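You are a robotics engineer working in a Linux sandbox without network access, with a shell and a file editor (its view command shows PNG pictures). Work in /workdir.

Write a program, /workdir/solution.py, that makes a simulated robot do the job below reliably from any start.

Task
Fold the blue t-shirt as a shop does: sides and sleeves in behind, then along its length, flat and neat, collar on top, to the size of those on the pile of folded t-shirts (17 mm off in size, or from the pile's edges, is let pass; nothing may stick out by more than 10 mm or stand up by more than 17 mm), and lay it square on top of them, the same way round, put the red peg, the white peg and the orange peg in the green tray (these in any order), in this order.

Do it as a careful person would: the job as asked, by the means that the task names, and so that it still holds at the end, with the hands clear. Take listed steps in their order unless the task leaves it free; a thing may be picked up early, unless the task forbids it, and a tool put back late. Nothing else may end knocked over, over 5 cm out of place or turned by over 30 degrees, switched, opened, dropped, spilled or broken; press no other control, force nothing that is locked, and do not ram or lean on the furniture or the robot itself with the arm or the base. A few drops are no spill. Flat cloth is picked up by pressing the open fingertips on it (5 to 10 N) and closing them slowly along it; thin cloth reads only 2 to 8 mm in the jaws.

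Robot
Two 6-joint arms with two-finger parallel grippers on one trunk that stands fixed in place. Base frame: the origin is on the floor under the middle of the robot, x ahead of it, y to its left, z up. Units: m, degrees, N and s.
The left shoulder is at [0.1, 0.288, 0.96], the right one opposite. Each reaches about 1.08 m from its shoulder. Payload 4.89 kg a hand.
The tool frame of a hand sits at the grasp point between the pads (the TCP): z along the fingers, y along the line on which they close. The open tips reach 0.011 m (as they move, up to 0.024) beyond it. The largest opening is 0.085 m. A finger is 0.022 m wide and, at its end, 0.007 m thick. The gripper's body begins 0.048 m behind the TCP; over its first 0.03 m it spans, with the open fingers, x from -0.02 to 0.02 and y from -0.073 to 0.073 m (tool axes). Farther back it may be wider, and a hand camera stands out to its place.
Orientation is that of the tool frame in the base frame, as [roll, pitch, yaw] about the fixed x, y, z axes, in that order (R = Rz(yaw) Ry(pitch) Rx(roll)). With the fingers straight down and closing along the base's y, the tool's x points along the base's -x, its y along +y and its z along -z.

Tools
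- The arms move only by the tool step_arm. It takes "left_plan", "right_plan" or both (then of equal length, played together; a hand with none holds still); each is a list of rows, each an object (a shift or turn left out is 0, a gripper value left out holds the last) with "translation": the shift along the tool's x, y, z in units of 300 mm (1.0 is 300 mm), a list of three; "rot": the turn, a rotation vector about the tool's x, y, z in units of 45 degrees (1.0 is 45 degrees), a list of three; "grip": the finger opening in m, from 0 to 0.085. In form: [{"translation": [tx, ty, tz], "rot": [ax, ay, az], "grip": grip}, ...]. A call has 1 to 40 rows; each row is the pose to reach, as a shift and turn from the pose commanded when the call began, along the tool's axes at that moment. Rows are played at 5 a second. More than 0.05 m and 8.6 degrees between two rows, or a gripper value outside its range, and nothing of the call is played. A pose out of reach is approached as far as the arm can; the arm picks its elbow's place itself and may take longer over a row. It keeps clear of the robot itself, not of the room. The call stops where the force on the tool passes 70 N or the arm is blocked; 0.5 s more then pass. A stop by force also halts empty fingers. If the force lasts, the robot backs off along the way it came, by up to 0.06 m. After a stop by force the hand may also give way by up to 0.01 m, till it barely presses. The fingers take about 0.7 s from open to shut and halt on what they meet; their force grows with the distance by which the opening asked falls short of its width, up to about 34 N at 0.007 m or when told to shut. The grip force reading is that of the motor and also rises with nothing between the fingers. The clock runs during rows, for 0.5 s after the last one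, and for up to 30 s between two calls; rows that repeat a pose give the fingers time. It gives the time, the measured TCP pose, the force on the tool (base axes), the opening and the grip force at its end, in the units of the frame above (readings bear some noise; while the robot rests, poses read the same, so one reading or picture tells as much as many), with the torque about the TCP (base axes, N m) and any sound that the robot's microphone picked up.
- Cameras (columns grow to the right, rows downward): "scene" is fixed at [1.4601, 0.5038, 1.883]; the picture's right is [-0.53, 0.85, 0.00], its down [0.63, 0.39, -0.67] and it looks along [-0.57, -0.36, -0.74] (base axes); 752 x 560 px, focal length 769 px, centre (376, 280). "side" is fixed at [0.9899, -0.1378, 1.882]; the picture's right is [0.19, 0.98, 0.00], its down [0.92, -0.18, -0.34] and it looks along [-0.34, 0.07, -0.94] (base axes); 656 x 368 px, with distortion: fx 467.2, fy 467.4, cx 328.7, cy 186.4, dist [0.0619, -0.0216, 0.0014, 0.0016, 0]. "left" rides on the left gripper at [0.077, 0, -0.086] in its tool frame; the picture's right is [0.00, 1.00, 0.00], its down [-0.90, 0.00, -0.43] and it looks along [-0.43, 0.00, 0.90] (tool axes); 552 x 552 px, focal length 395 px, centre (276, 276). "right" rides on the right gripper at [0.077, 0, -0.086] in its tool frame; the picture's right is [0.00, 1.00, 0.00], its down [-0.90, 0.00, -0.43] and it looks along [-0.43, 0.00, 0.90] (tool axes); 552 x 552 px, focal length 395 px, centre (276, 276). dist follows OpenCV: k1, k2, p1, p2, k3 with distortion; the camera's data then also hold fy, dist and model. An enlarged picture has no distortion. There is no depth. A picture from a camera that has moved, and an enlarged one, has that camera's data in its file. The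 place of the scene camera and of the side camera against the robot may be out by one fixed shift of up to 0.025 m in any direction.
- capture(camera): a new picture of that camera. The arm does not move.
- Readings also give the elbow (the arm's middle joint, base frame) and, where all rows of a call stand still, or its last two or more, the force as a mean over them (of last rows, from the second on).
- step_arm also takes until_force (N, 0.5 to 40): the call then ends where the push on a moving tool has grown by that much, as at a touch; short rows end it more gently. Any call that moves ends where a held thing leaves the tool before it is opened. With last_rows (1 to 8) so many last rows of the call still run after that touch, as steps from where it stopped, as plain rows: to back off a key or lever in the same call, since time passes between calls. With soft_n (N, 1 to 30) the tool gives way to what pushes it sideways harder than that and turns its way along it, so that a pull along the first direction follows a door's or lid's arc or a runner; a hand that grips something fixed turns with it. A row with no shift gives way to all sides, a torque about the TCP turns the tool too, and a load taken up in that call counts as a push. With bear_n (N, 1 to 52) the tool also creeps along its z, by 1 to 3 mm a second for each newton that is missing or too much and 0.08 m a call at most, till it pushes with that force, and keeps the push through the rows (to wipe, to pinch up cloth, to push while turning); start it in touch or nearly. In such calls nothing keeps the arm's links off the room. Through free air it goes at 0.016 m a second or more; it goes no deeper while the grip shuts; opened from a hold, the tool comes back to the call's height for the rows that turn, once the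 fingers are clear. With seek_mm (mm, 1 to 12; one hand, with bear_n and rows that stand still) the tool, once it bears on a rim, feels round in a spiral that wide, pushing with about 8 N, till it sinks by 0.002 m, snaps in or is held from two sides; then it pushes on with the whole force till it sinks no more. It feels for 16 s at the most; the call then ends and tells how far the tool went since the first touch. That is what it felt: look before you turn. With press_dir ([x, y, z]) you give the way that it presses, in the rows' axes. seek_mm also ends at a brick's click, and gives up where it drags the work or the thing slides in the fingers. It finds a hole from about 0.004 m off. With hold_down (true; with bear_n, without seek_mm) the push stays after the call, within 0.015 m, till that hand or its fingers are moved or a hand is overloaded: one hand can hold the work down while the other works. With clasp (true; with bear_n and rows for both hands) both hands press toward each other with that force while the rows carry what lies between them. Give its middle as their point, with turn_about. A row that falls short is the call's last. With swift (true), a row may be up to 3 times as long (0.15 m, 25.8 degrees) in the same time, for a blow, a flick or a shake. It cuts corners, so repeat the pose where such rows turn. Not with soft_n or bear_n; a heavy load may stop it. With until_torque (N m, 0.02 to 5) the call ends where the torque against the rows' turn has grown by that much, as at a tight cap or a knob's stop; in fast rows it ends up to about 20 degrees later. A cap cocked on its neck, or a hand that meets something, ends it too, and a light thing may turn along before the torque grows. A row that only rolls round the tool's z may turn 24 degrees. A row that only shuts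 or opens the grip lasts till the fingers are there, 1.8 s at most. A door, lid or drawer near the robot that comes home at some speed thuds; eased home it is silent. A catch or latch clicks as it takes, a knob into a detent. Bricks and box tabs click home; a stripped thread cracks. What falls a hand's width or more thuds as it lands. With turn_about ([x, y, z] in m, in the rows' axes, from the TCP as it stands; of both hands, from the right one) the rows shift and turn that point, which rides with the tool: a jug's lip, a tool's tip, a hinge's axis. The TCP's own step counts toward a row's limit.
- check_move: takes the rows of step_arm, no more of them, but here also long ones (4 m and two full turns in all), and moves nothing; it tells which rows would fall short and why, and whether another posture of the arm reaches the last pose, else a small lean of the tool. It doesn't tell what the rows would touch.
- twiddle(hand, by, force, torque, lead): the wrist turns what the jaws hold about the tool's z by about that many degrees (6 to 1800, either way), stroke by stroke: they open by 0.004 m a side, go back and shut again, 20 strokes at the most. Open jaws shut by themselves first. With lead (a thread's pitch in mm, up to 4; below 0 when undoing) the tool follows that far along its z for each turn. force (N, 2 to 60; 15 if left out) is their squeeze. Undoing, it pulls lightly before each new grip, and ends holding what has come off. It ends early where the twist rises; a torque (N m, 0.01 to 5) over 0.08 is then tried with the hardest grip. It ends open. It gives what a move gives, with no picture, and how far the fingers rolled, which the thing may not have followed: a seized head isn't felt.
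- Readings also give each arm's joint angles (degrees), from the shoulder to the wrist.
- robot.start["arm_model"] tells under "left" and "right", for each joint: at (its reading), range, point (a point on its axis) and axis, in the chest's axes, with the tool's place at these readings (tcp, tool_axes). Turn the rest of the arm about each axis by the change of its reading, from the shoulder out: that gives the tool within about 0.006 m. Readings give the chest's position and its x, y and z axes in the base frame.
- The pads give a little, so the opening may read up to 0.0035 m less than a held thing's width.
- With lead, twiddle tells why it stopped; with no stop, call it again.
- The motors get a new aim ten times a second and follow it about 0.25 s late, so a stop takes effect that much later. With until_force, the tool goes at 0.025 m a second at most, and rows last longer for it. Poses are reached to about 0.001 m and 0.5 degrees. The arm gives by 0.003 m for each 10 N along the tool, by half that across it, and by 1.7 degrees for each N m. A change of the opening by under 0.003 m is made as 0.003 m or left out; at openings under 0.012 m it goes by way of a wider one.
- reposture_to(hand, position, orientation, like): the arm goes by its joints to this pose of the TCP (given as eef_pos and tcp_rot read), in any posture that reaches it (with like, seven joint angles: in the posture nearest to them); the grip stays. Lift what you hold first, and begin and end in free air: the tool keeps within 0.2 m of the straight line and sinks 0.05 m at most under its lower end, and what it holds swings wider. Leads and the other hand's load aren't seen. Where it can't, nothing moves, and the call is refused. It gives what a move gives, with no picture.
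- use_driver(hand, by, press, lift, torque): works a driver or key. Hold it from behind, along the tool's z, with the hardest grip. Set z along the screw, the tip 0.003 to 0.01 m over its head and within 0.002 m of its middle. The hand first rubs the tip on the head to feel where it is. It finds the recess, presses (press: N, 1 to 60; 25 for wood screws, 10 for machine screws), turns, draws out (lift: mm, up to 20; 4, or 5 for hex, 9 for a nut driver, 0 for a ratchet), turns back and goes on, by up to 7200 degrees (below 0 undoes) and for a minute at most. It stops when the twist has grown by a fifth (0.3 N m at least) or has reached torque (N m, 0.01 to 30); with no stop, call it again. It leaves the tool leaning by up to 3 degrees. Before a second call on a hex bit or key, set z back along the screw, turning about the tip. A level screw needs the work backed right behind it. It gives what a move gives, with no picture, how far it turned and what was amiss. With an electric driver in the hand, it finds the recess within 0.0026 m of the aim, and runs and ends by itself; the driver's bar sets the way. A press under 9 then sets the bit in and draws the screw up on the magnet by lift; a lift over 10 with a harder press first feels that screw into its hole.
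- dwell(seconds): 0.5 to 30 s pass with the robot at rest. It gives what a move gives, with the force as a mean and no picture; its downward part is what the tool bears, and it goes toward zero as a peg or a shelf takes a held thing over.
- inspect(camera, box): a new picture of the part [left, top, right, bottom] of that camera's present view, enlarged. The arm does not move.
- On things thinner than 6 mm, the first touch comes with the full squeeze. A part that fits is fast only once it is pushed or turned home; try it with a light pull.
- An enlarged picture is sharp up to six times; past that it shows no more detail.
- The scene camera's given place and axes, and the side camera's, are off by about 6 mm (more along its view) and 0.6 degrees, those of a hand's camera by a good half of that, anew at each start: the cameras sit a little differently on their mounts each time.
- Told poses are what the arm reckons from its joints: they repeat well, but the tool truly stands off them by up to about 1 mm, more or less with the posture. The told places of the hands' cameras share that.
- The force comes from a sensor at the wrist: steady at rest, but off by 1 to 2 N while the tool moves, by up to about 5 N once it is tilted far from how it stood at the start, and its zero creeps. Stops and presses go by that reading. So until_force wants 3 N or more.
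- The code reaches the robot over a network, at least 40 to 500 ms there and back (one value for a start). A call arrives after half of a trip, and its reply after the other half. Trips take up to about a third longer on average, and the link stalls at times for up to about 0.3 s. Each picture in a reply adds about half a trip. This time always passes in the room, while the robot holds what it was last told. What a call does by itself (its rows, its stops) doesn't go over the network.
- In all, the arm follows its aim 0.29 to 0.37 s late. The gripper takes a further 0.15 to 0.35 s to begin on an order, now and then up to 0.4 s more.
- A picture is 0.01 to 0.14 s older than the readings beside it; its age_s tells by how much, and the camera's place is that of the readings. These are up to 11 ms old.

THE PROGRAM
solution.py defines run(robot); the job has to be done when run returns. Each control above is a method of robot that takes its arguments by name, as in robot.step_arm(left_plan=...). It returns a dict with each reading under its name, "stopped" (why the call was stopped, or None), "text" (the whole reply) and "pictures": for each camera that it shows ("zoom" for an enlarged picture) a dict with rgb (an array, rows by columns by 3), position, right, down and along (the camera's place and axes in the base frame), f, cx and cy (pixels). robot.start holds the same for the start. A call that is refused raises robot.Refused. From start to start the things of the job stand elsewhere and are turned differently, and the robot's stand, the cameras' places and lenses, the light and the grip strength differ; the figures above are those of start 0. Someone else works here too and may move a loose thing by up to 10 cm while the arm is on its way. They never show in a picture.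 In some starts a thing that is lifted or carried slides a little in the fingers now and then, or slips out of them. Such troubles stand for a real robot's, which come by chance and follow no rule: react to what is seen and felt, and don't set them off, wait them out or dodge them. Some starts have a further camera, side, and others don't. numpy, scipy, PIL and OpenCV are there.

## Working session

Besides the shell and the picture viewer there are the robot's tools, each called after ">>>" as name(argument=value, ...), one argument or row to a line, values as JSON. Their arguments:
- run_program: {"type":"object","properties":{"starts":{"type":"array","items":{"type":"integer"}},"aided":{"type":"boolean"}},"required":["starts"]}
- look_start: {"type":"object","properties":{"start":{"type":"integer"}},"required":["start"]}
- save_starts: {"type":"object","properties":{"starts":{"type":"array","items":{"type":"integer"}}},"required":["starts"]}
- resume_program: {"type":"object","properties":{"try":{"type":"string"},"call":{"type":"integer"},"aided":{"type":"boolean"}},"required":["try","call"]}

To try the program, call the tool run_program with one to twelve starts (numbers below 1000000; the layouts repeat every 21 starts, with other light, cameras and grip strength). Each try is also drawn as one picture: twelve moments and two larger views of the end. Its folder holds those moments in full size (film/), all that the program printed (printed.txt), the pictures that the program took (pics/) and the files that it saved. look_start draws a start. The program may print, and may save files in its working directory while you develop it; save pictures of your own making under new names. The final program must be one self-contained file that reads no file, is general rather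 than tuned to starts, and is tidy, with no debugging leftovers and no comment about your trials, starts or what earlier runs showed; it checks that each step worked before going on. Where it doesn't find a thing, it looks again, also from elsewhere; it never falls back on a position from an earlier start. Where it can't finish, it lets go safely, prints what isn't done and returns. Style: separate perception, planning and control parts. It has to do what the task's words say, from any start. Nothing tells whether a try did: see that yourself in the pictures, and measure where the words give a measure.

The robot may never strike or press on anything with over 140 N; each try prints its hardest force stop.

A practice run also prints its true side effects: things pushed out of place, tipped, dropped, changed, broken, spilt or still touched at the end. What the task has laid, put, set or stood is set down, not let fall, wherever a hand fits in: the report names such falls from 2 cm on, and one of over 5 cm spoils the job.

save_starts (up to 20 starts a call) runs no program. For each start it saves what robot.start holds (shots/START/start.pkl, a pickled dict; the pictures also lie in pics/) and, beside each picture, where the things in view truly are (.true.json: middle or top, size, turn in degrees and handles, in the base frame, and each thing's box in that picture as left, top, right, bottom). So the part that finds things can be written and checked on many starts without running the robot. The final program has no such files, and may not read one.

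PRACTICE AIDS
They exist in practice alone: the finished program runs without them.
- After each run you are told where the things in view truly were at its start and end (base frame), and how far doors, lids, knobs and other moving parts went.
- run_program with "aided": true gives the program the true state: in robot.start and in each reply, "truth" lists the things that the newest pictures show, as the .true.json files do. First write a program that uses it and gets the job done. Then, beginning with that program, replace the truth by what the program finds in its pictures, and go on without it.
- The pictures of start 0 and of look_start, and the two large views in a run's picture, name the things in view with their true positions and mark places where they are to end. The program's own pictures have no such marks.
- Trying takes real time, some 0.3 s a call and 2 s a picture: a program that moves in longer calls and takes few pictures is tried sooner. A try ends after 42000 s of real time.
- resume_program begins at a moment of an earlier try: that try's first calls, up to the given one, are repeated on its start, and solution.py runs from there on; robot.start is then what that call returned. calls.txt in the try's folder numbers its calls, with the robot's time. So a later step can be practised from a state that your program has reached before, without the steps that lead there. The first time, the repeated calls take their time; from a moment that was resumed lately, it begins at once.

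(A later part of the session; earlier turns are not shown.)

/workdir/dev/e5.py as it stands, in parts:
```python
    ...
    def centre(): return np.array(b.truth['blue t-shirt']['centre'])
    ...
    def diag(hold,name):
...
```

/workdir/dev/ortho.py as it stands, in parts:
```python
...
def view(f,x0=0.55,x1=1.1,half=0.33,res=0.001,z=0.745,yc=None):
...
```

View /workdir/start0/pics/000_scene.png

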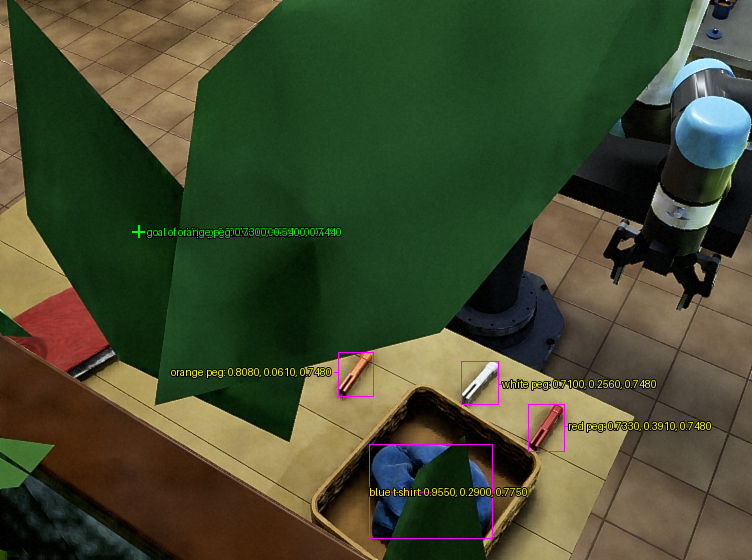

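```bash
cd /workdir; ls runs/008_start10 runs/008_start10/film; cat runs/008_start10/log.txt | cut -c1-220; cat dev/ortho.py; cat dev/mont.py
```

```text
runs/008_start10:
calls.txt
film
film.png
log.txt
pics
printed.txt
solution.py
v010_d1_str.json
v010_d1_str.png
v014_d1.json
v014_d1.png
v024_d2_str.json
v024_d2_str.png
v028_d2.json
v028_d2.png
v034_sleeves_hang.json
v034_sleeves_hang.png
v036_sleeves_shaken.json
v036_sleeves_shaken.png
v040_sleeves_flat.json
v040_sleeves_flat.png

runs/008_start10/film:
00_0s.png
01_6s.png
02_19s.png
03_19s.png
04_26s.png
05_37s.png
06_43s.png
07_55s.png
08_64s.png
09_68s.png
10_77s.png
11_80s.png
variant 3
  #1 t=2.9(+2.9,5r) real 2(+2) l [0.873 0.448 0.9  ] [ 2. 22.  0.] err 0.3 0.2 F [-0.4  0.4  0.2] w 0.0396 gf 0.0  
  #1 t=2.9(+2.9,5r) real 2(+2) r [ 0.692 -0.189  0.92 ] [69. 62.  0.] err 0.9 0.2 F [3.2 0.1 1.5] w 0.0852 gf 0.1  
  #2 t=4.1(+1.2,2r) real 8(+6) l [0.893 0.449 0.816] [ 2. 22.  0.] err 0.8 0.2 F [-0.3  0.6  0.7] w 0.0396 gf 0.2  
  #3 t=5.7(+1.6,1r) real 29(+21) l [0.893 0.448 0.815] [ 2. 22.  0.] err 0.3 0.2 F [-0.2  0.5  0.9] w 0.0032 gf 27.8  
  #4 t=9.5(+3.8,15r) real 88(+59) l [ 0.75 -0.04  1.3 ] [-34.  70.   0.] err 0.6 0.3 F [-1.3  1.6 -1.6] w 0.0032 gf 28.3  
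  #5 t=12.6(+3.1,5r) real 128(+40) r [ 0.61  -0.117  0.93 ] [29. 62.  0.] err 0.3 0.1 F [ 0.4 -1.5 -0.7] w 0.0852 gf 0.0  
   #6 TRUTH right None own [[0.81, -0.053, 0.918], [0.764, -0.083, 0.993], [0.749, -0.072, 1.162], [0.771, 0.0, 0.996]] neck [0.71, -0.07, 1.195] open 0.12 top 1.301 centre [0.776, -0.054, 1.127]
  #7 t=14.7(+2.1,6r) real 156(+26) r [ 0.81  -0.053  0.936] [29. 62.  0.] err 0.2 0.2 F [ 0.  -1.6 -0.9] w 0.0852 gf 0.2  
  #8 t=17.1(+2.4,1r) real 183(+27) r [ 0.81  -0.053  0.936] [29. 62.  0.] err 0.2 0.2 F [ 0.  -1.6 -0.9] w 0.0024 gf 28.1  
  #9 t=19.4(+2.3,7r) real 216(+33) l [0.86  0.143 1.15 ] [-19.  50.   0.] err 0.6 0.4 F [-1.3 -1.9  0.4] w 0.0032 gf 27.9  
  #9 t=19.4(+2.3,7r) real 216(+33) r [ 0.86  -0.223  1.15 ] [14. 50.  0.] err 0.3 0.3 F [ 0.3  0.  -1.4] w 0.0024 gf 27.5  
   #10 TRUTH scene d1_str own [[0.859, -0.223, 1.132], [0.902, -0.16, 1.147], [0.831, 0.031, 1.083], [0.838, -0.069, 0.938]] neck [0.791, 0.097, 1.074] open 0.23 top 1.179 centre [0.861, -0.012, 1.099]
  #11 t=22.9(+3.5,12r) real 279(+60) l [0.61  0.143 0.775] [-27.  15.   0.] err 3.1 0.4 F [ 1.8 -1.6  6.3] w 0.0028 gf 27.8  
  #11 t=22.9(+3.5,12r) real 279(+60) r [ 0.61  -0.223  0.772] [20. 15.  0.] err 0.4 0.2 F [0.5 0.6 0. ] w 0.0024 gf 28.4  
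  #12 t=25.5(+2.6,1r) real 329(+49) l [0.609 0.143 0.775] [-27.  15.   0.] err 3.5 0.5 F [0.2 0.9 0.6] w 0.04 gf 0.1  
  #12 t=25.5(+2.6,1r) real 329(+49) r [ 0.61  -0.224  0.772] [20. 15.  0.] err 0.3 0.2 F [ 0.6 -1.4  0.1] w 0.0404 gf 0.1  
  #13 t=27.4(+1.9,5r) real 361(+32) l [0.682 0.033 1.2  ] [-32.   0.   0.] err 0.6 0.3 F [-0.5  0.3 -0.2] w 0.0852 gf 0.1  
  #13 t=27.4(+1.9,5r) real 361(+32) r [ 0.52 -0.4   1.  ] [2. 0. 0.] err 0.6 0.3 F [-0.7 -0.7  0.1] w 0.0404 gf 0.0  
   #14 TRUTH left d1 own [[0.602, -0.237, 0.747], [0.727, -0.064, 0.764], [0.593, 0.03, 0.741], [0.777, -0.007, 0.75]] neck [0.585, 0.08, 0.743] open 0.37 top 0.795 centre [0.631, 0.001, 0.754]
  #15 t=29.4(+2.0,4r) real 366(+3) l [ 0.758 -0.006  0.812] [-3.  0.  0.] err 0.8 0.2 F [ 0.2  0.1 -0.1] w 0.0404 gf 0.1  
  #16 t=30.8(+1.4,3r) real 376(+11) l [ 0.759 -0.006  0.765] [-3.  0.  0.] err 3.3 0.2 F [-1.   0.8  6.9] w 0.0408 gf 0.4  
  #17 t=36.6(+5.8,1r) real 479(+103) l [ 0.76  -0.007  0.766] [-3.  0.  0.] err 5.3 0.4 F [-0.4 -0.4  9.9] w 0.0048 gf 4.4  
  #18 t=39.6(+3.0,11r) real 514(+36) l [ 0.749 -0.04   1.361] [-34.  75.   0.] err 1.2 0.2 F [-1.6  1.4 -2. ] w 0.0044 gf 3.6  
  #18 t=39.6(+3.0,11r) real 514(+36) r [ 0.645 -0.16   0.931] [49. 62.  0.] err 0.7 0.3 F [ 1.1 -1.1  0.6] w 0.0852 gf 0.2  
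  #19 t=41.3(+1.7,4r) real 526(+12) r [ 0.609 -0.118  0.93 ] [29. 62.  0.] err 0.7 0.3 F [ 0.5 -1.6 -0.1] w 0.0852 gf 0.2  
   #20 TRUTH right None own [[0.793, -0.141, 1.016], [0.713, -0.051, 0.86], [0.793, -0.004, 0.889], [0.765, -0.049, 1.379]] neck [0.796, -0.056, 1.119] open 0.12 top 1.379 centre [0.77, -0.048, 1.086]
  #21 t=43.1(+1.8,4r) real 538(+11) r [ 0.713 -0.051  0.878] [29. 62.  0.] err 0.6 0.3 F [ 0.3 -2.  -0.3] w 0.0852 gf 0.1  
  #22 t=45.1(+2.0,1r) real 553(+14) r [ 0.713 -0.051  0.878] [29. 62.  0.] err 0.4 0.2 F [ 0.1 -2.5 -0.7] w 0.0024 gf 27.3  
  #23 t=47.7(+2.6,9r) real 574(+22) l [0.859 0.201 1.15 ] [-15.  50.   0.] err 0.7 0.3 F [-0.7 -0.8 -0.2] w 0.0048 gf 4.5  
  #23 t=47.7(+2.6,9r) real 574(+22) r [ 0.86  -0.281  1.15 ] [10. 50.  0.] err 0.3 0.2 F [-0.6 -1.  -1.6] w 0.0024 gf 26.7  
   #24 TRUTH scene d2_str own [[0.896, -0.103, 0.998], [0.876, -0.277, 1.124], [0.891, -0.164, 0.845], [0.884, 0.194, 1.159]] neck [0.887, 0.082, 0.924] open 0.2 top 1.178 centre [0.876, -0.043, 1.051]
  #25 t=51.1(+3.4,12r) real 606(+30) l [0.61  0.201 0.773] [-22.  15.   0.] err 0.8 0.1 F [ 0.4 -1.3  0.6] w 0.0048 gf 3.7  
  #25 t=51.1(+3.4,12r) real 606(+30) r [ 0.61  -0.281  0.773] [14. 15.  0.] err 0.7 0.3 F [ 0.  -0.3 -0.2] w 0.0024 gf 27.3  
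  #26 t=52.8(+1.7,1r) real 624(+18) r [ 0.61  -0.281  0.773] [14. 15.  0.] err 0.8 0.2 F [-0.3 -1.7 -0.1] w 0.0404 gf 0.0  
  #27 t=54.6(+1.8,5r) real 642(+18) r [ 0.677 -0.103  1.2  ] [27.  0.  0.] err 0.3 0.3 F [-0.9 -0.9  0.7] w 0.0848 gf 0.2  
   #28 TRUTH right d2 own [[0.763, -0.066, 0.756], [0.61, -0.27, 0.756], [0.907, -0.123, 0.749], [0.633, 0.192, 0.766]] neck [0.804, 0.12, 0.742] open 0.7 top 0.768 centre [0.694, -0.015, 0.746]
  #29 t=56.6(+2.0,5r) real 661(+18) r [ 0.89  -0.115  0.812] [-27.   0.   0.] err 0.7 0.4 F [-0.1 -0.5  0.7] w 0.04 gf 0.1  
  #30 t=58.0(+1.4,3r) real 675(+13) r [ 0.891 -0.115  0.764] [-27.   0.   0.] err 2.8 0.1 F [-0.6 -0.8  4.5] w 0.04 gf 0.6  
  #31 t=63.9(+5.9,1r) real 746(+71) r [ 0.892 -0.115  0.765] [-27.   0.   0.] err 4.3 0.4 F [-0.1 -2.2  7.9] w 0.004 gf 7.9  
  !! unreachable right [3] [  0.938  -0.117   0.891 -25.717   1.52    0.   ] [ 0.832 36.665 89.092]
  #32 t=65.5(+1.6,11r) real 763(+17) l [0.664 0.2   0.902] [-21.  55.   0.] err 361.4 39.2 F [-0.1  0.  -0.4] w 0.0044 gf 3.0  
  #32 t=65.5(+1.6,11r) real 763(+17) r [ 0.927 -0.117  0.858] [15. 55.  0.] err 388.9 67.4 F [-0.4  0.1  0.2] w 0.004 gf 8.3  
  !! unreachable right [0, 1, 2] [  0.927  -0.122   0.858 -26.887   0.      0.   ] [ 0.819 37.473 90.   ]
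  #33 t=68.0(+2.5,25r) real 786(+23) l [0.664 0.233 0.901] [-22.  16.   0.] err 91.4 0.6 F [ 0.7 -1.4 -0.5] w 0.0048 gf 3.6 stopped in row 9 (right hand): the force on the tool changed by as much as was asked; the  
  #33 t=68.0(+2.5,25r) real 786(+23) r [ 0.926 -0.151  0.859] [-27.   0.   0.] err 90.9 0.3 F [-1.   0.1  0.6] w 0.004 gf 8.1 stopped in row 9 (right hand): the force on the tool changed by as much as was asked; the  
stretched to 0.46638319009158125
   #34 TRUTH scene sleeves_hang own [[0.763, -0.054, 0.75], [0.665, -0.202, 0.756], [0.943, -0.16, 0.847], [0.688, 0.224, 0.896]] neck [0.811, 0.064, 0.782] open 0.42 top 0.897 centre [0.758, 0.009, 0.798]
  !! unreachable right [0, 4] [  0.976  -0.151   0.819 -26.887   0.      0.   ] [ 0.851 35.2   90.   ]
  #35 t=69.4(+1.4,8r) real 800(+12) l [0.714 0.233 0.861] [-22.  16.   0.] err 64.1 0.2 F [-0.6  0.  -0.4] w 0.0044 gf 3.1  
  #35 t=69.4(+1.4,8r) real 800(+12) r [ 0.936 -0.151  0.849] [-27.   0.   0.] err 14.2 0.3 F [ 0.3 -1.1  0.7] w 0.004 gf 7.6  
   #36 TRUTH scene sleeves_shaken own [[0.784, -0.059, 0.761], [0.658, -0.2, 0.756], [0.954, -0.16, 0.838], [0.738, 0.224, 0.855]] neck [0.836, 0.054, 0.742] open 0.45 top 0.856 centre [0.78, 0.008, 0.776]
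  #37 t=74.4(+5.0,19r) real 848(+47) l [0.61  0.191 0.773] [-23.  15.   0.] err 0.8 0.3 F [ 0.3 -2.5  1.2] w 0.0052 gf 5.6  
  #37 t=74.4(+5.0,19r) real 848(+47) r [ 0.623 -0.27   0.769] [15. 15.  0.] err 13.2 1.0 F [ 3.3  0.8 14.8] w 0.004 gf 8.1  
  #38 t=76.8(+2.4,1r) real 872(+24) l [0.61  0.191 0.772] [-23.  15.   0.] err 0.3 0.4 F [-0.1 -0.2  0.1] w 0.04 gf 0.0  
  #38 t=76.8(+2.4,1r) real 872(+24) r [ 0.622 -0.27   0.77 ] [15. 15.  0.] err 12.0 0.9 F [-0.5 -0.8 -0.1] w 0.04 gf 0.1  
  #39 t=79.7(+2.9,5r) real 880(+8) l [0.682 0.032 1.2  ] [-32.   0.   0.] err 1.1 0.1 F [-0.1 -0.1 -0.3] w 0.0852 gf 0.0  
  #39 t=79.7(+2.9,5r) real 880(+8) r [ 0.531 -0.398  0.989] [2. 0. 0.] err 15.5 0.3 F [-0.4 -1.7  0.8] w 0.04 gf 0.1  
   #40 TRUTH left sleeves_flat own [[0.879, 0.123, 0.743], [0.905, -0.175, 0.758], [0.629, -0.29, 0.766], [0.629, 0.176, 0.754]] neck [0.691, -0.057, 0.746] open 0.69 top 0.771 centre [0.695, -0.052, 0.746]
import json,cv2,numpy as np,sys
def load(f):
    p=json.load(open(f[:-4]+'.json')); p['rgb']=cv2.imread(f)[...,::-1].copy(); return p
def ortho(p,z,x0,x1,y0,y1,res):
    X,Y=np.meshgrid(np.arange(x1,x0,-res),np.arange(y1,y0,-res),indexing='ij')
    d=np.stack([X,Y,np.full_like(X,z)],-1)-p['position']
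    w=d@np.array(p['along'])
    u=p['cx']+p['f']*(d@np.array(p['right']))/w; v=p['cy']+p['f']*(d@np.array(p['down']))/w
    return cv2.remap(p['rgb'],u.astype('f4'),v.astype('f4'),cv2.INTER_CUBIC)
def view(f,x0=0.55,x1=1.1,half=0.33,res=0.001,z=0.745,yc=None):
    p=load(f)
    if yc is None: yc=round(p['truth']['centre'][1],1) if p.get('truth') else 0
    o=ortho(p,z,x0,x1,yc-half,yc+half,res).astype('f4'); o=np.clip(255*(o/np.percentile(o.max(-1),90)*0.85)**0.85,0,255).astype('u1')[...,::-1].copy()
    for x in np.arange(np.ceil(x0*10)/10,x1,0.1):
        for y in np.arange(np.ceil((yc-half)*10)/10,yc+half,0.1): cv2.drawMarker(o,(int((yc+half-y)/res),int((x1-x)/res)),(0,0,0),0,7,1)
        cv2.putText(o,f'{x:.1f}',(0,int((x1-x)/res)),0,0.4,(255,255,255),1)
    for y in np.arange(np.ceil((yc-half)*10)/10,yc+half,0.1): cv2.putText(o,f'{y:.1f}',(int((yc+half-y)/res)-10,o.shape[0]-4),0,0.4,(255,255,255),1)
    t=p.get('truth')
    if t:
        for k,q in enumerate(t['own_corners']+[t['neck']]): cv2.putText(o,'0123n'[k],(int((yc+half-q[1])/res)-4,int((x1-q[0])/res)+4),0,0.45,(0,0,255),1)
    cv2.putText(o,f.split('/')[-2]+' '+f.split('/')[-1][:-4],(3,13),0,0.45,(0,255,255),1)
    return o
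if __name__=='__main__':
    out,cols,res=sys.argv[1],int(sys.argv[2]),float(sys.argv[3])/1000
    import os
    ims=[view(f,res=res) for f in sys.argv[4:] if os.path.exists(f)]
    H=min(i.shape[0] for i in ims);W=min(i.shape[1] for i in ims); ims=[i[:H,:W] for i in ims]
    while len(ims)%cols: ims.append(np.zeros_like(ims[0]))
    cv2.imwrite(out,np.vstack([np.hstack(ims[r:r+cols]) for r in range(0,len(ims),cols)]))
#!/usr/bin/env python3
"""mont.py out cols size files..."""
import sys,cv2,numpy as np,os
out,cols,size=sys.argv[1],int(sys.argv[2]),int(sys.argv[3]); ims=[]
for f in sys.argv[4:]:
    im=cv2.imread(f)
    if im is None: continue
    s=size/max(im.shape[:2]); im=cv2.resize(im,None,fx=s,fy=s,interpolation=cv2.INTER_AREA if s<1 else cv2.INTER_CUBIC)
    p=f.split('/'); lab=(p[-3][-10:]+' ' if len(p)>2 and p[-2] in('pics','film') else p[-2][-10:]+' ' if len(p)>1 else '')+p[-1][:-4]
    cv2.putText(im,lab,(3,14),0,0.45,(0,0,0),3);cv2.putText(im,lab,(3,14),0,0.45,(0,255,255),1)
    ims.append(im)
H=max(i.shape[0] for i in ims);W=max(i.shape[1] for i in ims)
ims=[cv2.copyMakeBorder(i,0,H-i.shape[0],0,W-i.shape[1],0) for i in ims]
while len(ims)%cols: ims.append(np.zeros_like(ims[0]))
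cv2.imwrite(out,np.vstack([np.hstack(ims[r:r+cols]) for r in range(0,len(ims),cols)]))
```

```bash
cd /workdir; python3 dev/ortho.py tmp/a.png 3 1.2 runs/008_start{10,9,0}/v014_d1.png runs/008_start{10,9,0}/v028_d2.png runs/008_start{10,9,0}/v040*.png; ls runs/008_start{9,0}
```

```text
runs/008_start0:
calls.txt
film
film.png
log.txt
pics
printed.txt
solution.py
v010_d1_str.json
v010_d1_str.png
v014_d1.json
v014_d1.png
v024_d2_str.json
v024_d2_str.png
v028_d2.json
v028_d2.png
v034_sleeves_hang.json
v034_sleeves_hang.png
v036_sleeves_shaken.json
v036_sleeves_shaken.png
v040_sleeves_flat.json
v040_sleeves_flat.png

runs/008_start9:
calls.txt
film
film.png
log.txt
pics
printed.txt
solution.py
v010_d1_str.json
v010_d1_str.png
v014_d1.json
v014_d1.png
v024_d2_str.json
v024_d2_str.png
v028_d2.json
v028_d2.png
v034_sleeves_hang.json
v034_sleeves_hang.png
v036_sleeves_shaken.json
v036_sleeves_shaken.png
v040_sleeves_flat.json
v040_sleeves_flat.png
```

View /workdir/tmp/a.png

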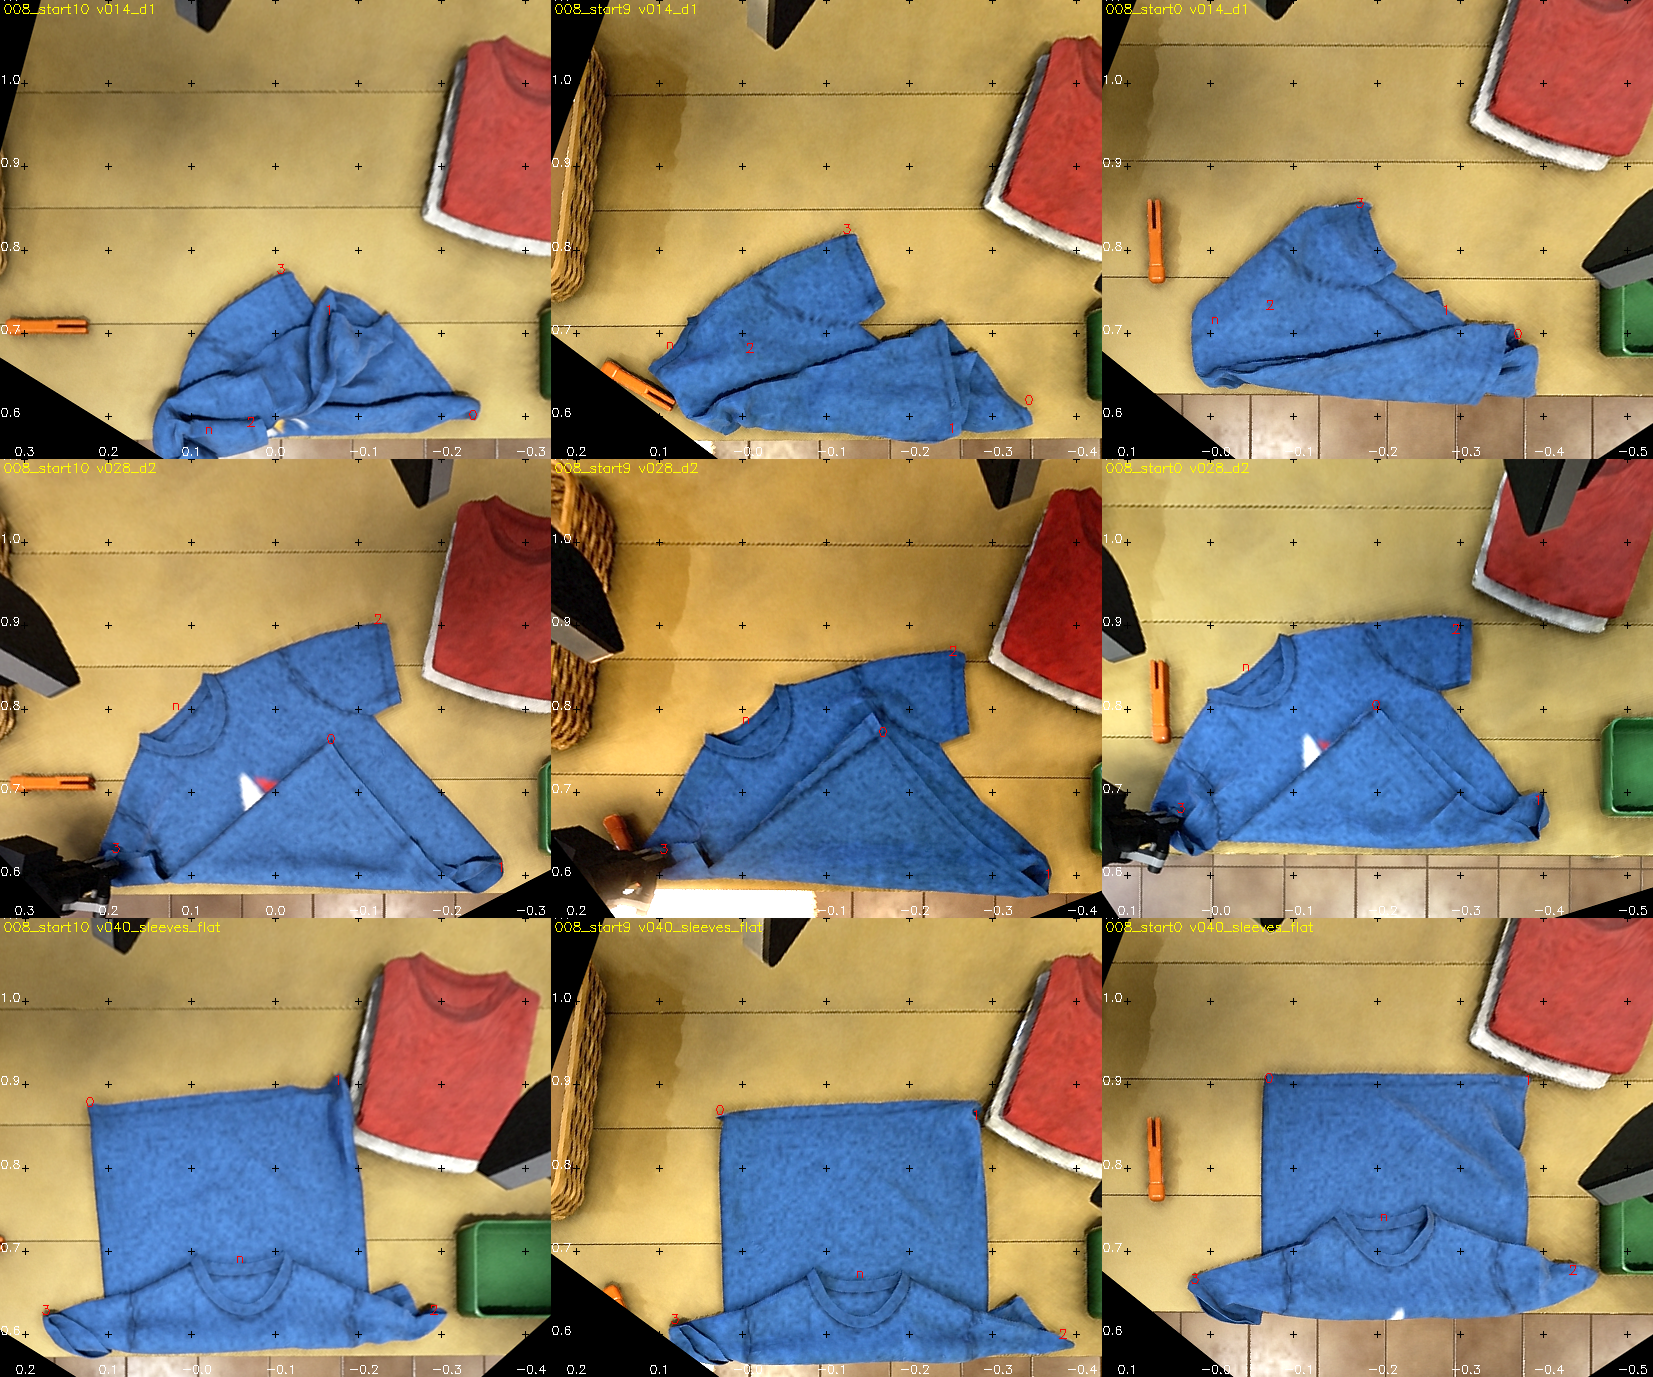

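```bash
mkdir -p /workdir/dev/old && cd /workdir/dev && mv base.py air.py tab.py e[1-6].py p0.py old/ && cat > a_geo.py <<'EOF'
"""Folds a t-shirt onto a pile of folded ones and puts three pegs into a tray."""
import cv2
import numpy as np
from scipy import ndimage, optimize
from scipy.spatial.transform import Rotation

# ---------------------------------------------------------------------------
# Geometry and arm model
#
# A pose is [x, y, z, yaw, lean_x, lean_y].  At yaw 0 and no lean the fingers
# point down and close along y, with the camera towards the robot.  The lean
# is the level direction in which the fingers are swung, times the angle.
# ---------------------------------------------------------------------------

HANDS = ("left", "right")
OTHER = {"left": "right", "right": "left"}
SIDE = {"left": 1, "right": -1}
SHOULDER = {hand: np.array([0.06, 0.42 * SIDE[hand], 0.96]) for hand in HANDS}
WRIST_OFFSET, WRIST_LINK, TOOL_LENGTH, ARM_LENGTH = 0.134, 0.1, 0.242, 0.812
CAMERA_PLACE = np.array([0.077, 0.0, -0.086])
CAMERA_PITCH = 25.5
DOWN = np.diag([-1.0, 1.0, -1.0])


def wrap(angle, period=360):
    return (angle + period / 2) % period - period / 2


def unit(angle):
    return np.array([np.cos(np.radians(angle)), np.sin(np.radians(angle))])


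def heading(vector):
    return np.degrees(np.arctan2(vector[1], vector[0]))


def norm(vector):
    return float(np.linalg.norm(vector))


def turned(vector):
    """The rotation matrix of a rotation vector in degrees."""
    return cv2.Rodrigues(np.radians(np.asarray(vector, float)))[0]


def angle_between(first, second):
    return np.degrees(np.arccos(np.clip((np.sum(first * second) - 1) / 2, -1, 1)))


def pose(xy, z, yaw, lean=(0, 0)):
    return np.array([xy[0], xy[1], z, yaw, lean[0], lean[1]], float)


def shifted(q, xy=(0, 0), z=0.0):
    return q + pose(xy, z, 0)


def axes(q):
    return turned([q[5], -q[4], 0]) @ turned([0, 0, q[3]]) @ DOWN


def pose_from_axes(place, matrix, yaw_near):
    fingers = matrix[:, 2]
    lean = np.degrees(np.arccos(np.clip(-fingers[2], -1, 1))) * unit(heading(fingers))
    upright = turned([-lean[1], lean[0], 0]) @ matrix @ DOWN
    return pose(place, place[2], yaw_near + wrap(heading(upright[:, 0]) - yaw_near), lean)


def outward(hand, point):
    return heading(np.asarray(point[:2]) - SHOULDER[hand][:2])


def reachable(hand, q, margin=0.0):
    matrix = axes(q)
    wrist = q[:3] - TOOL_LENGTH * matrix[:, 2] - SHOULDER[hand]
    offset = -SIDE[hand] * WRIST_OFFSET
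    pan = np.arctan2(wrist[1], wrist[0]) - np.arcsin(np.clip(offset / norm(wrist[:2]), -1, 1))
    normal = np.array([-np.sin(pan), np.cos(pan), 0])
    link = np.cross(matrix[:, 2], normal)
    bend = norm(link)
    link /= bend
    roll = np.degrees(np.arctan2(matrix[:, 1] @ link, -matrix[:, 0] @ link))
    stretch = norm(wrist - WRIST_LINK * link - offset * normal)
    return 0.25 < stretch < ARM_LENGTH - margin and abs(roll) < 172 and bend > 0.34


def within_reach(hand, q):
    """The pose, leant away from the shoulder as far as the arm needs to get there."""
    swing = pose((0, 0), 0, 0, unit(outward(hand, q)))
    for angle in range(0, 90, 4):
        if reachable(hand, q + angle * swing):
            while angle > 0 and reachable(hand, q + (angle - 0.5) * swing):
                angle -= 0.5
            return q + angle * swing
    return q + 60 * swing


def tip_length(opening):
    """How far the fingertips reach beyond the TCP."""
    return np.interp(opening, [0, 0.012, 0.025, 0.04, 0.055, 0.07, 0.085],
                     [0.0237, 0.0242, 0.0237, 0.0223, 0.0198, 0.0159, 0.0108])


def tips_at(xy, z, yaw, lean=(0, 0), opening=0.0):
    """The pose with the middle of the fingertips over xy and their lowest edge at z."""
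    q = pose(xy, z, yaw, lean)
    matrix = axes(q)
    q[:3] -= tip_length(opening) * matrix[:, 2]
    q[2] += 0.011 * abs(matrix[2, 0]) + (opening / 2 + 0.007) * abs(matrix[2, 1])
    return q


def look_pose(hand, target, distance, yaw, slant=0):
    """The pose from which the hand's camera sees the target as steeply as the arm allows."""
    away = unit(outward(hand, target))
    for angle in range(slant, 60, 2):
        swing = turned(angle * np.array([away[1], -away[0], 0]))
        matrix = swing @ axes(pose((0, 0), 0, yaw, -CAMERA_PITCH * unit(yaw)))
        place = np.asarray(target) + distance * swing[:, 2] - matrix @ CAMERA_PLACE
        q = pose_from_axes(place, matrix, yaw)
        if reachable(hand, q, 0.01):
            break
    return q
EOF
cat > b_see.py <<'EOF'


# ---------------------------------------------------------------------------
# Perception
# ---------------------------------------------------------------------------

class View:
    """A hand camera's picture with its place in the base frame."""

    def __init__(self, picture):
        self.rgb = picture["rgb"]
        self.place = np.array(picture["position"])
        self.axes = np.array([picture["right"], picture["down"], picture["along"]])
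        self.focal = picture["f"]
        self.centre = np.array([picture["cx"], picture["cy"]])

    def project(self, points):
        local = (np.asarray(points) - self.place) @ self.axes.T
        return self.centre + self.focal * local[..., :2] / np.maximum(local[..., 2:], 1e-6)

    def rays(self, pixels):
        flat = (np.asarray(pixels, float) - self.centre) / self.focal
        return np.concatenate([flat, np.ones_like(flat[..., :1])], -1) @ self.axes

    def on_plane(self, pixels, z):
        rays = self.rays(pixels)
        return (self.place + rays * (z - self.place[2]) / rays[..., 2:])[..., :2]

    def clear(self):
        """The pixels that the open fingers leave free."""
        rows, columns = np.indices(self.rgb.shape[:2])
        across = np.abs(columns - self.centre[0]) / self.focal
        down = (rows - self.centre[1]) / self.focal
        return ~((across > 0.32) & (down > 0.16))


class Plan:
    """A view redrawn from above on a level plane; rows run along x, columns along y."""

    def __init__(self, view, centre, z, half=0.36, step=0.002):
        self.view, self.z, self.step = view, z, step
        self.corner = np.asarray(centre[:2]) - half
        count = int(2 * half / step)
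        self.xy = self.corner + step * np.moveaxis(np.indices((count, count)), 0, -1)
        pixels = view.project(np.dstack([self.xy, np.full((count, count), z)])).astype(np.float32)
        self.rgb = cv2.remap(view.rgb, pixels, None, cv2.INTER_LINEAR)
        self.seen = cv2.remap(view.clear().astype(np.uint8), pixels, None, cv2.INTER_NEAREST) > 0

    def sample(self, layer, points):
        cells = (np.asarray(points) - self.corner) / self.step
        return ndimage.map_coordinates(layer.astype(np.float32), np.moveaxis(cells, -1, 0), order=1, mode="nearest")

    def distance(self, mask):
        """Signed distance from the mask's outline, positive outside."""
        outside, inside = ndimage.distance_transform_edt(~mask), ndimage.distance_transform_edt(mask)
        return self.step * np.where(mask, 0.5 - inside, outside - 0.5)


def channels(rgb):
    return np.moveaxis(cv2.GaussianBlur(rgb, (0, 0), 0.7).astype(np.float32), -1, 0)


def is_blue(rgb):
    red, green, blue = channels(rgb)
    return (blue > 1.25 * red + 4) & (blue > 1.03 * green + 2)


def largest(mask):
    labels, count = ndimage.label(mask)
    if count == 0:
        return mask
    return labels == 1 + np.argmax(np.bincount(labels.ravel())[1:])


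def shirt_mask(plan):
    mask = ndimage.binary_opening(is_blue(plan.rgb) & plan.seen)
    return ndimage.binary_fill_holes(largest(mask))


def far_tip(plan, mask, direction):
    """The end of the cloth that reaches farthest that way, and the heading from it into the cloth."""
    points = plan.xy[mask]
    reach = points @ direction
    end = points[np.argmax(reach)]
    end = points[(reach > reach.max() - 0.004) & (np.linalg.norm(points - end, axis=1) < 0.015)].mean(0)
    near = points[np.linalg.norm(points - end, axis=1) < 0.035]
    return end, heading(near.mean(0) - end)


class Cut:
    """The outline of one half of the t-shirt as (across, down) from the middle of its top."""
    NECK = np.array([0.0, 0.015])
    COLLAR = np.array([0.055, 0.0])
    SHOULDER = np.array([0.132, 0.045])
    CUFF_TOP = np.array([0.245, 0.115])
    CUFF_LOW = np.array([0.19, 0.195])
    ARMPIT = np.array([0.155, 0.178])
    HEM = np.array([0.155, 0.42])
    HEM_MIDDLE = np.array([0.0, 0.42])
    HALF = [NECK, COLLAR, SHOULDER, CUFF_TOP, CUFF_LOW, ARMPIT, HEM, HEM_MIDDLE]


def outline(corners, side=1, spacing=0.006):
    """Points along a part of the cut, with their outward normals; side -1 is the other half."""
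    points, normals = [], []
    for start, end in zip(corners[:-1], corners[1:]):
        count = max(1, round(norm(end - start) / spacing))
        along = (end - start) / norm(end - start)
        points += [start + (end - start) * (k + 0.5) / count for k in range(count)]
        normals += [(along[1], -along[0])] * count
    return np.hstack([points, normals]) * [side, 1, side, 1]


class Frame:
    """Where the cut lies on the table: its origin, the heading of `down`, and the side of `across`."""

    def __init__(self, origin, angle, side):
        self.origin, self.angle, self.side = np.asarray(origin), angle, side
        self.down, self.across = unit(angle), side * unit(angle + 90)

    def place(self, points):
        return self.origin + np.asarray(points) @ np.array([self.across, self.down])

    def local(self, points):
        return (np.asarray(points) - self.origin) @ np.array([self.across, self.down]).T


def fit_outline(plan, mask, model, sides=(1, -1), angles=range(0, 360, 4)):
    """The frame in which the model outline best follows the mask's, and the share of it that does."""
    coarse = cv2.GaussianBlur(mask.astype(np.float32), (0, 0), 2)[::2, ::2]
    step, middle = 2 * plan.step, model[:, :2].mean(0)
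    radius = int(np.linalg.norm(model[:, :2] - middle, axis=1).max() / step) + 4
    best = (-np.inf, None)
    for side in sides:
        for angle in angles:
            frame = Frame((0, 0), angle, side)
            kernel = np.zeros((2 * radius + 1,) * 2, np.float32)
            for sign in (1, -1):
                cells = frame.place(model[:, :2] - middle - sign * 0.008 * model[:, 2:]) / step
                np.add.at(kernel, tuple(np.round(cells).astype(int).T + radius), sign)
            score = cv2.filter2D(coarse, -1, kernel, borderType=cv2.BORDER_CONSTANT)
            cell = np.array(np.unravel_index(np.argmax(score), score.shape))
            if score.max() > best[0]:
                best = (score.max(), Frame(plan.corner + step * cell - frame.place(middle), angle, side))
    frame, distance = best[1], plan.distance(mask)

    def misses(x):
        return plan.sample(distance, Frame(x[:2], x[2], frame.side).place(model[:, :2]))

    x = optimize.least_squares(misses, [*frame.origin, frame.angle], loss="cauchy", f_scale=0.004,
                               x_scale=[0.01, 0.01, 3], diff_step=1e-3).x
    return Frame(x[:2], x[2], frame.side), float(np.mean(np.abs(misses(x)) < 0.008))


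def diagonal_model():
    """What shows of a shirt laid down by a cuff and the opposite hem corner."""
    return np.vstack([outline(Cut.HALF[:6] + [(Cut.ARMPIT + Cut.HEM) / 2]), outline(Cut.HALF[:3], -1)])


def open_model():
    """What shows of a shirt laid down by one side."""
    return np.vstack([outline(Cut.HALF), outline(Cut.HALF[:3], -1), outline(Cut.HALF[-2:], -1)])
EOF
cat > t_fit.py <<'EOF'
import sys,json,time
exec(open('/workdir/dev/a_geo.py').read()); exec(open('/workdir/dev/b_see.py').read())
def load(f):
    p=json.load(open(f[:-4]+'.json')); p['rgb']=cv2.imread(f)[...,::-1].copy(); return p
def show(plan,lines=(),label='',pts=()):
    o=plan.rgb.astype('f4'); o=np.clip(255*(o/np.percentile(o.max(-1),90)*0.85)**0.85,0,255).astype('u1')[...,::-1].copy()
    o[~plan.seen]//=2
    for L,c in lines:
        for p in L:
            r,cc=(p-plan.corner)/plan.step; cv2.circle(o,(int(round(cc)),int(round(r))),0,c,-1)
    for p in pts:
        r,cc=(np.array(p[:2])-plan.corner)/plan.step; cv2.drawMarker(o,(int(round(cc)),int(round(r))),(0,0,255),0,7,1)
    o=o[::-1,::-1].copy(); cv2.putText(o,label,(3,13),0,0.42,(0,0,0),3);cv2.putText(o,label,(3,13),0,0.42,(0,255,255),1); return o
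def tile(out,ims,cols):
    H=max(i.shape[0] for i in ims);W=max(i.shape[1] for i in ims)
    ims=[cv2.copyMakeBorder(i,0,H-i.shape[0],0,W-i.shape[1],0) for i in ims]
    while len(ims)%cols: ims.append(np.zeros_like(ims[0]))
    cv2.imwrite(out,np.vstack([np.hstack(ims[r:r+cols]) for r in range(0,len(ims),cols)]))
if __name__=='__main__':
    ims=[]
    for f in sys.argv[2:]:
        p=load(f); plan=Plan(View(p),p['truth']['centre'],0.745); m=shirt_mask(plan); t=time.time()
        model=globals()[sys.argv[1]+'_model'](); fr,s=fit_outline(plan,m,model)
        print(f,fr.origin,fr.angle,fr.side,s,time.time()-t)
        ims.append(show(plan,[(fr.place(model[:,:2]),(255,255,255))],f'{f.split("/")[-2]} {s:.2f}'))
    tile('/workdir/tmp/a.png',ims,3)
EOF
cd /workdir; python3 dev/t_fit.py diagonal runs/008_start{10,9,0}/v028_d2.png runs/008_start{10,9,0}/v014_d1.png
```

```text
runs/008_start10/v028_d2.png [0.80781311 0.12235659] 225.24148258923935 1 0.9736842105263158 0.552001953125
runs/008_start9/v028_d2.png [0.79849409 0.00115682] 219.3740390000347 1 0.9298245614035088 0.5144588947296143
runs/008_start0/v028_d2.png [ 0.85695336 -0.04483947] 218.38821903257684 1 0.8947368421052632 0.5330185890197754
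runs/008_start10/v014_d1.png [ 7.79074974e-01 -9.06740936e-05] 206.90038551816883 -1 0.5614035087719298 0.5340595245361328
runs/008_start9/v014_d1.png [0.68138117 0.09712591] 237.43109311500803 1 0.7017543859649122 0.5341613292694092
runs/008_start0/v014_d1.png [0.68702271 0.03123274] 250.63879377820152 1 0.6403508771929824 0.5040104389190674
```

View /workdir/tmp/a.png

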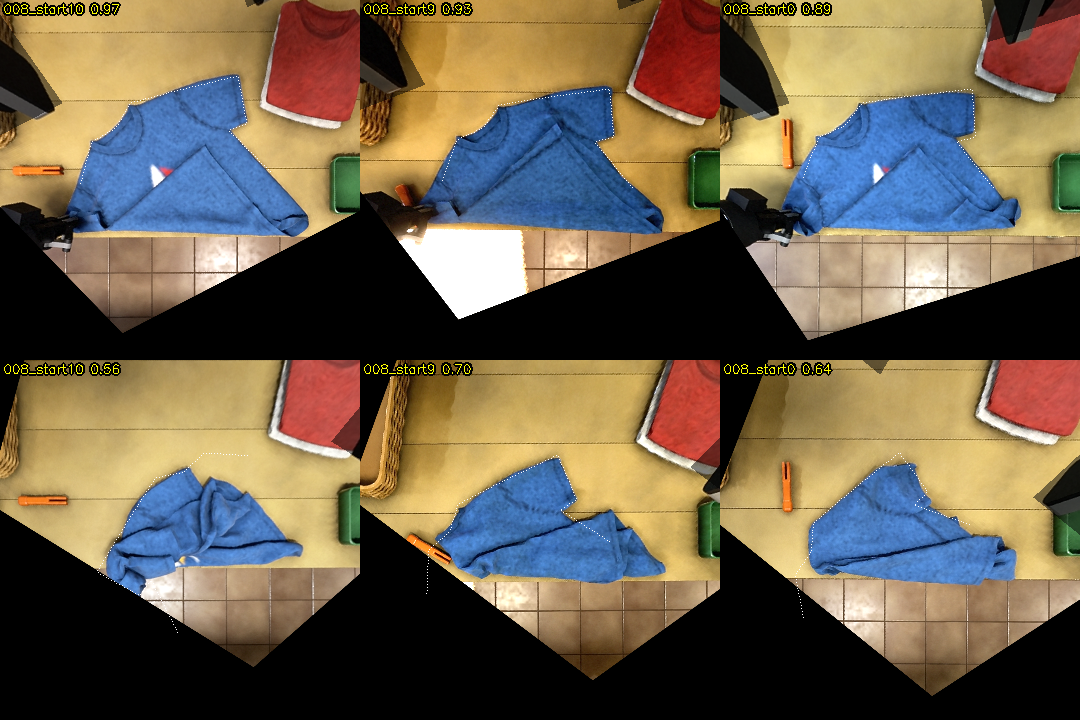

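```bash
cd /workdir; ls dev dev/old
python3 - <<'EOF'
import pickle
for n in (1,4,5,6,7,10,11,13,19):
    s=pickle.load(open(f'/workdir/shots/{n}/start.pkl','rb'))
    print(n,s['left_eef_pos'],s['left_tcp_rot'],s['right_eef_pos'],s['right_tcp_rot'],list(s['pictures']))
EOF
python3 - <<'EOF'
import json,glob
for n in (1,4,5,6,7,10,11,13,19):
    T={}
    for f in glob.glob(f'/workdir/shots/{n}/pics/*.true.json'):
        d=json.load(open(f)); d=d if isinstance(d,list) else d.get('things',d)
        for t in d: T[t['name']]=t
    print(n,{k:(v.get('centre') or v.get('top'))[:2] for k,v in T.items()})
print(T)
EOF
```

```text
dev:
a_geo.py
b_see.py
lay.py
mont.py
old
ortho.py
t_fit.py

dev/old:
air.py
base.py
e1.py
e2.py
e3.py
e4.py
e5.py
e6.py
p0.py
tab.py
1 [0.5238, 0.2003, 1.1018] [-179.9, 0.1, 179.9] [0.6456, -0.2577, 1.0505] [-179.9, 0.0, 179.9] ['scene', 'right', 'left', 'side']
4 [0.2929, 0.7678, 1.0058] [-180.0, 0.0, -180.0] [0.5603, 0.0078, 1.0694] [179.9, 0.0, 179.9] ['scene', 'right', 'left', 'side']
5 [0.6487, 0.1995, 1.0384] [180.0, 0.0, -179.9] [0.5284, -0.1863, 1.0805] [-180.0, 0.1, -180.0] ['scene', 'right', 'left', 'side']
6 [0.6275, 0.2226, 1.0136] [-180.0, 0.0, -180.0] [0.6724, -0.2999, 1.0773] [180.0, -0.1, 180.0] ['scene', 'right', 'left', 'side']
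7 [0.6525, 0.3308, 1.0678] [180.0, 0.0, 179.9] [0.519, -0.2116, 1.0837] [180.0, 0.0, 179.9] ['scene', 'right', 'left', 'side']
10 [0.4911, 0.375, 1.0499] [180.0, 0.0, 180.0] [0.473, -0.0371, 1.1114] [-179.9, 0.0, -179.7] ['scene', 'right', 'left', 'side']
11 [0.4351, 0.5535, 1.074] [180.0, 0.0, 180.0] [0.3832, 0.0631, 1.1023] [179.9, 0.1, 179.9] ['scene', 'right', 'left', 'side']
13 [0.6433, 0.1456, 1.0454] [180.0, 0.0, 180.0] [0.6226, -0.4924, 1.0519] [180.0, 0.1, -180.0] ['scene', 'right', 'left', 'side']
19 [0.5434, 0.1372, 1.0892] [-180.0, 0.0, -180.0] [0.6011, -0.3206, 1.0203] [-180.0, 0.0, 179.9] ['scene', 'right', 'left', 'side']
1 {'blue t-shirt': [0.91, 0.085], 'red peg': [0.669, 0.201], 'peg dish': [0.68, -0.74], 'white peg': [0.656, 0.079], 'orange peg': [0.666, 0.008]}
4 {'blue t-shirt': [0.905, 0.592], 'red peg': [0.693, 0.719], 'peg dish': [0.68, -0.19], 'white peg': [0.665, 0.61], 'orange peg': [0.707, 0.486], 'green tray': [0.68, -0.19]}
5 {'blue t-shirt': [0.872, 0.067], 'red peg': [0.692, 0.247], 'peg dish': [0.68, -0.69], 'white peg': [0.658, 0.099], 'orange peg': [0.691, 0.001], 'wicker basket': [0.873, 0.061]}
6 {'blue t-shirt': [0.907, 0.119], 'red peg': [0.654, 0.245], 'peg dish': [0.68, -0.69], 'white peg': [0.65, 0.168], 'orange peg': [0.64, 0.069], 'wicker basket': [0.91, 0.114]}
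7 {'blue t-shirt': [0.951, 0.151], 'red peg': [0.707, 0.324], 'peg dish': [0.73, -0.64], 'white peg': [0.704, 0.193], 'orange peg': [0.701, 0.1]}
10 {'blue t-shirt': [0.903, 0.449], 'red peg': [0.681, 0.488], 'peg dish': [0.68, -0.39], 'white peg': [0.679, 0.384], 'orange peg': [0.715, 0.27]}
11 {'blue t-shirt': [0.95, 0.536], 'red peg': [0.715, 0.6], 'peg dish': [0.73, -0.24], 'white peg': [0.696, 0.542], 'orange peg': [0.717, 0.467]}
13 {'blue t-shirt': [0.901, 0.025], 'red peg': [0.694, 0.081], 'peg dish': [0.68, -0.79], 'white peg': [0.667, -0.006], 'orange peg': [0.679, -0.102], 'wicker basket': [0.902, 0.019], 'green tray': [0.68, -0.79]}
19 {'blue t-shirt': [0.903, 0.049], 'red peg': [0.671, 0.146], 'peg dish': [0.68, -0.79], 'white peg': [0.667, 0.01], 'orange peg': [0.653, -0.075]}
{'blue t-shirt': {'name': 'blue t-shirt', 'centre': [0.903, 0.049, 0.775], 'corners': [[0.886, -0.059, 0.748], [1.002, 0.021, 0.748], [0.903, 0.147, 0.782], [0.806, 0.035, 0.752]], 'top_z': 0.837, 'own_corners': [[0.953, 0.033, 0.747], [0.887, 0.033, 0.747], [0.82, 0.021, 0.747], [0.965, 0.092, 0.747]], 'lies_open': 0.2, 'neck': [0.847, 0.059, 0.768], 'box': [136, 374, 285, 488]}, 'red peg': {'name': 'red peg', 'centre': [0.671, 0.146, 0.748], 'size': [0.096, 0.019, 0.016], 'yaw': -78.0, 'tilt': 0, 'foot_top_z': [0.74, 0.756], 'box': [243, 262, 324, 292]}, 'peg dish': {'name': 'peg dish', 'top': [0.68, -0.79, 0.744], 'size': [0.144, 0.104], 'yaw': -90.0}, 'white peg': {'name': 'white peg', 'centre': [0.667, 0.01, 0.748], 'size': [0.096, 0.019, 0.016], 'yaw': -6.0, 'tilt': 0, 'foot_top_z': [0.74, 0.756], 'box': [161, 236, 179, 312]}, 'orange peg': {'name': 'orange peg', 'centre': [0.653, -0.075, 0.748], 'size': [0.096, 0.019, 0.016], 'yaw': 91.0, 'tilt': 0, 'foot_top_z': [0.74, 0.756],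 'box': [55, 255, 140, 273]}}
```

```bash
cd /workdir; grep -h -o "folded red[^}]*}" -r shots/*/pics/*.true.json | head -3; python3 - <<'EOF'
import json,glob
for n in range(20):
    T={}
    for f in glob.glob(f'/workdir/shots/{n}/pics/*.true.json'):
        d=json.load(open(f)); d=d if isinstance(d,list) else d.get('things',d)
        for t in d: T[t['name']]=t
    print(n,T['peg dish']['top'][:2],[(T[k]['centre'],T[k]['yaw']) for k in T if 'folded' in k or 'basket' in k])
EOF
grep -i "folded" runs/008_start10/printed.txt runs/008_start10/calls.txt | head -3; head -c 600 runs/008_start10/calls.txt
```

```text
0 [0.73, -0.54] []
1 [0.68, -0.74] []
2 [0.73, -0.44] []
3 [0.73, -0.44] []
4 [0.68, -0.19] []
5 [0.68, -0.69] [([0.873, 0.061, 0.775], -1.0)]
6 [0.68, -0.69] [([0.91, 0.114, 0.775], 13.0)]
7 [0.73, -0.64] []
8 [0.68, -0.69] []
9 [0.68, -0.49] [([0.905, 0.292, 0.775], -7.0)]
10 [0.68, -0.39] []
11 [0.73, -0.24] []
12 [0.68, -0.74] []
13 [0.68, -0.79] [([0.902, 0.019, 0.775], -4.0)]
14 [0.68, -0.74] []
15 [0.68, -0.69] []
16 [0.68, -0.79] []
17 [0.68, -0.49] []
18 [0.68, -0.39] [([0.877, 0.425, 0.775], -9.0)]
19 [0.68, -0.79] []
1 2.9 s step_arm
2 4.1 s step_arm
3 5.7 s step_arm
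4 9.5 s step_arm
5 12.6 s step_arm
6 12.7 s capture
7 14.7 s step_arm
8 17.1 s step_arm
9 19.4 s step_arm
10 19.5 s capture
11 22.9 s step_arm
12 25.5 s step_arm
13 27.4 s step_arm
14 27.6 s capture
15 29.4 s step_arm
16 30.8 s step_arm
17 36.6 s step_arm
18 39.6 s step_arm
19 41.3 s step_arm
20 41.4 s capture
21 43.1 s step_arm
22 45.1 s step_arm
23 47.7 s step_arm
24 47.9 s capture
25 51.1 s step_arm
26 52.8 s step_arm
27 54.6 s step_arm
28 54.7 s capture
29 56.6 s step_arm
30 58.0 s step_arm
31 63.9 s step_arm
32 65.5 s step_arm
33 68.0 s s
```

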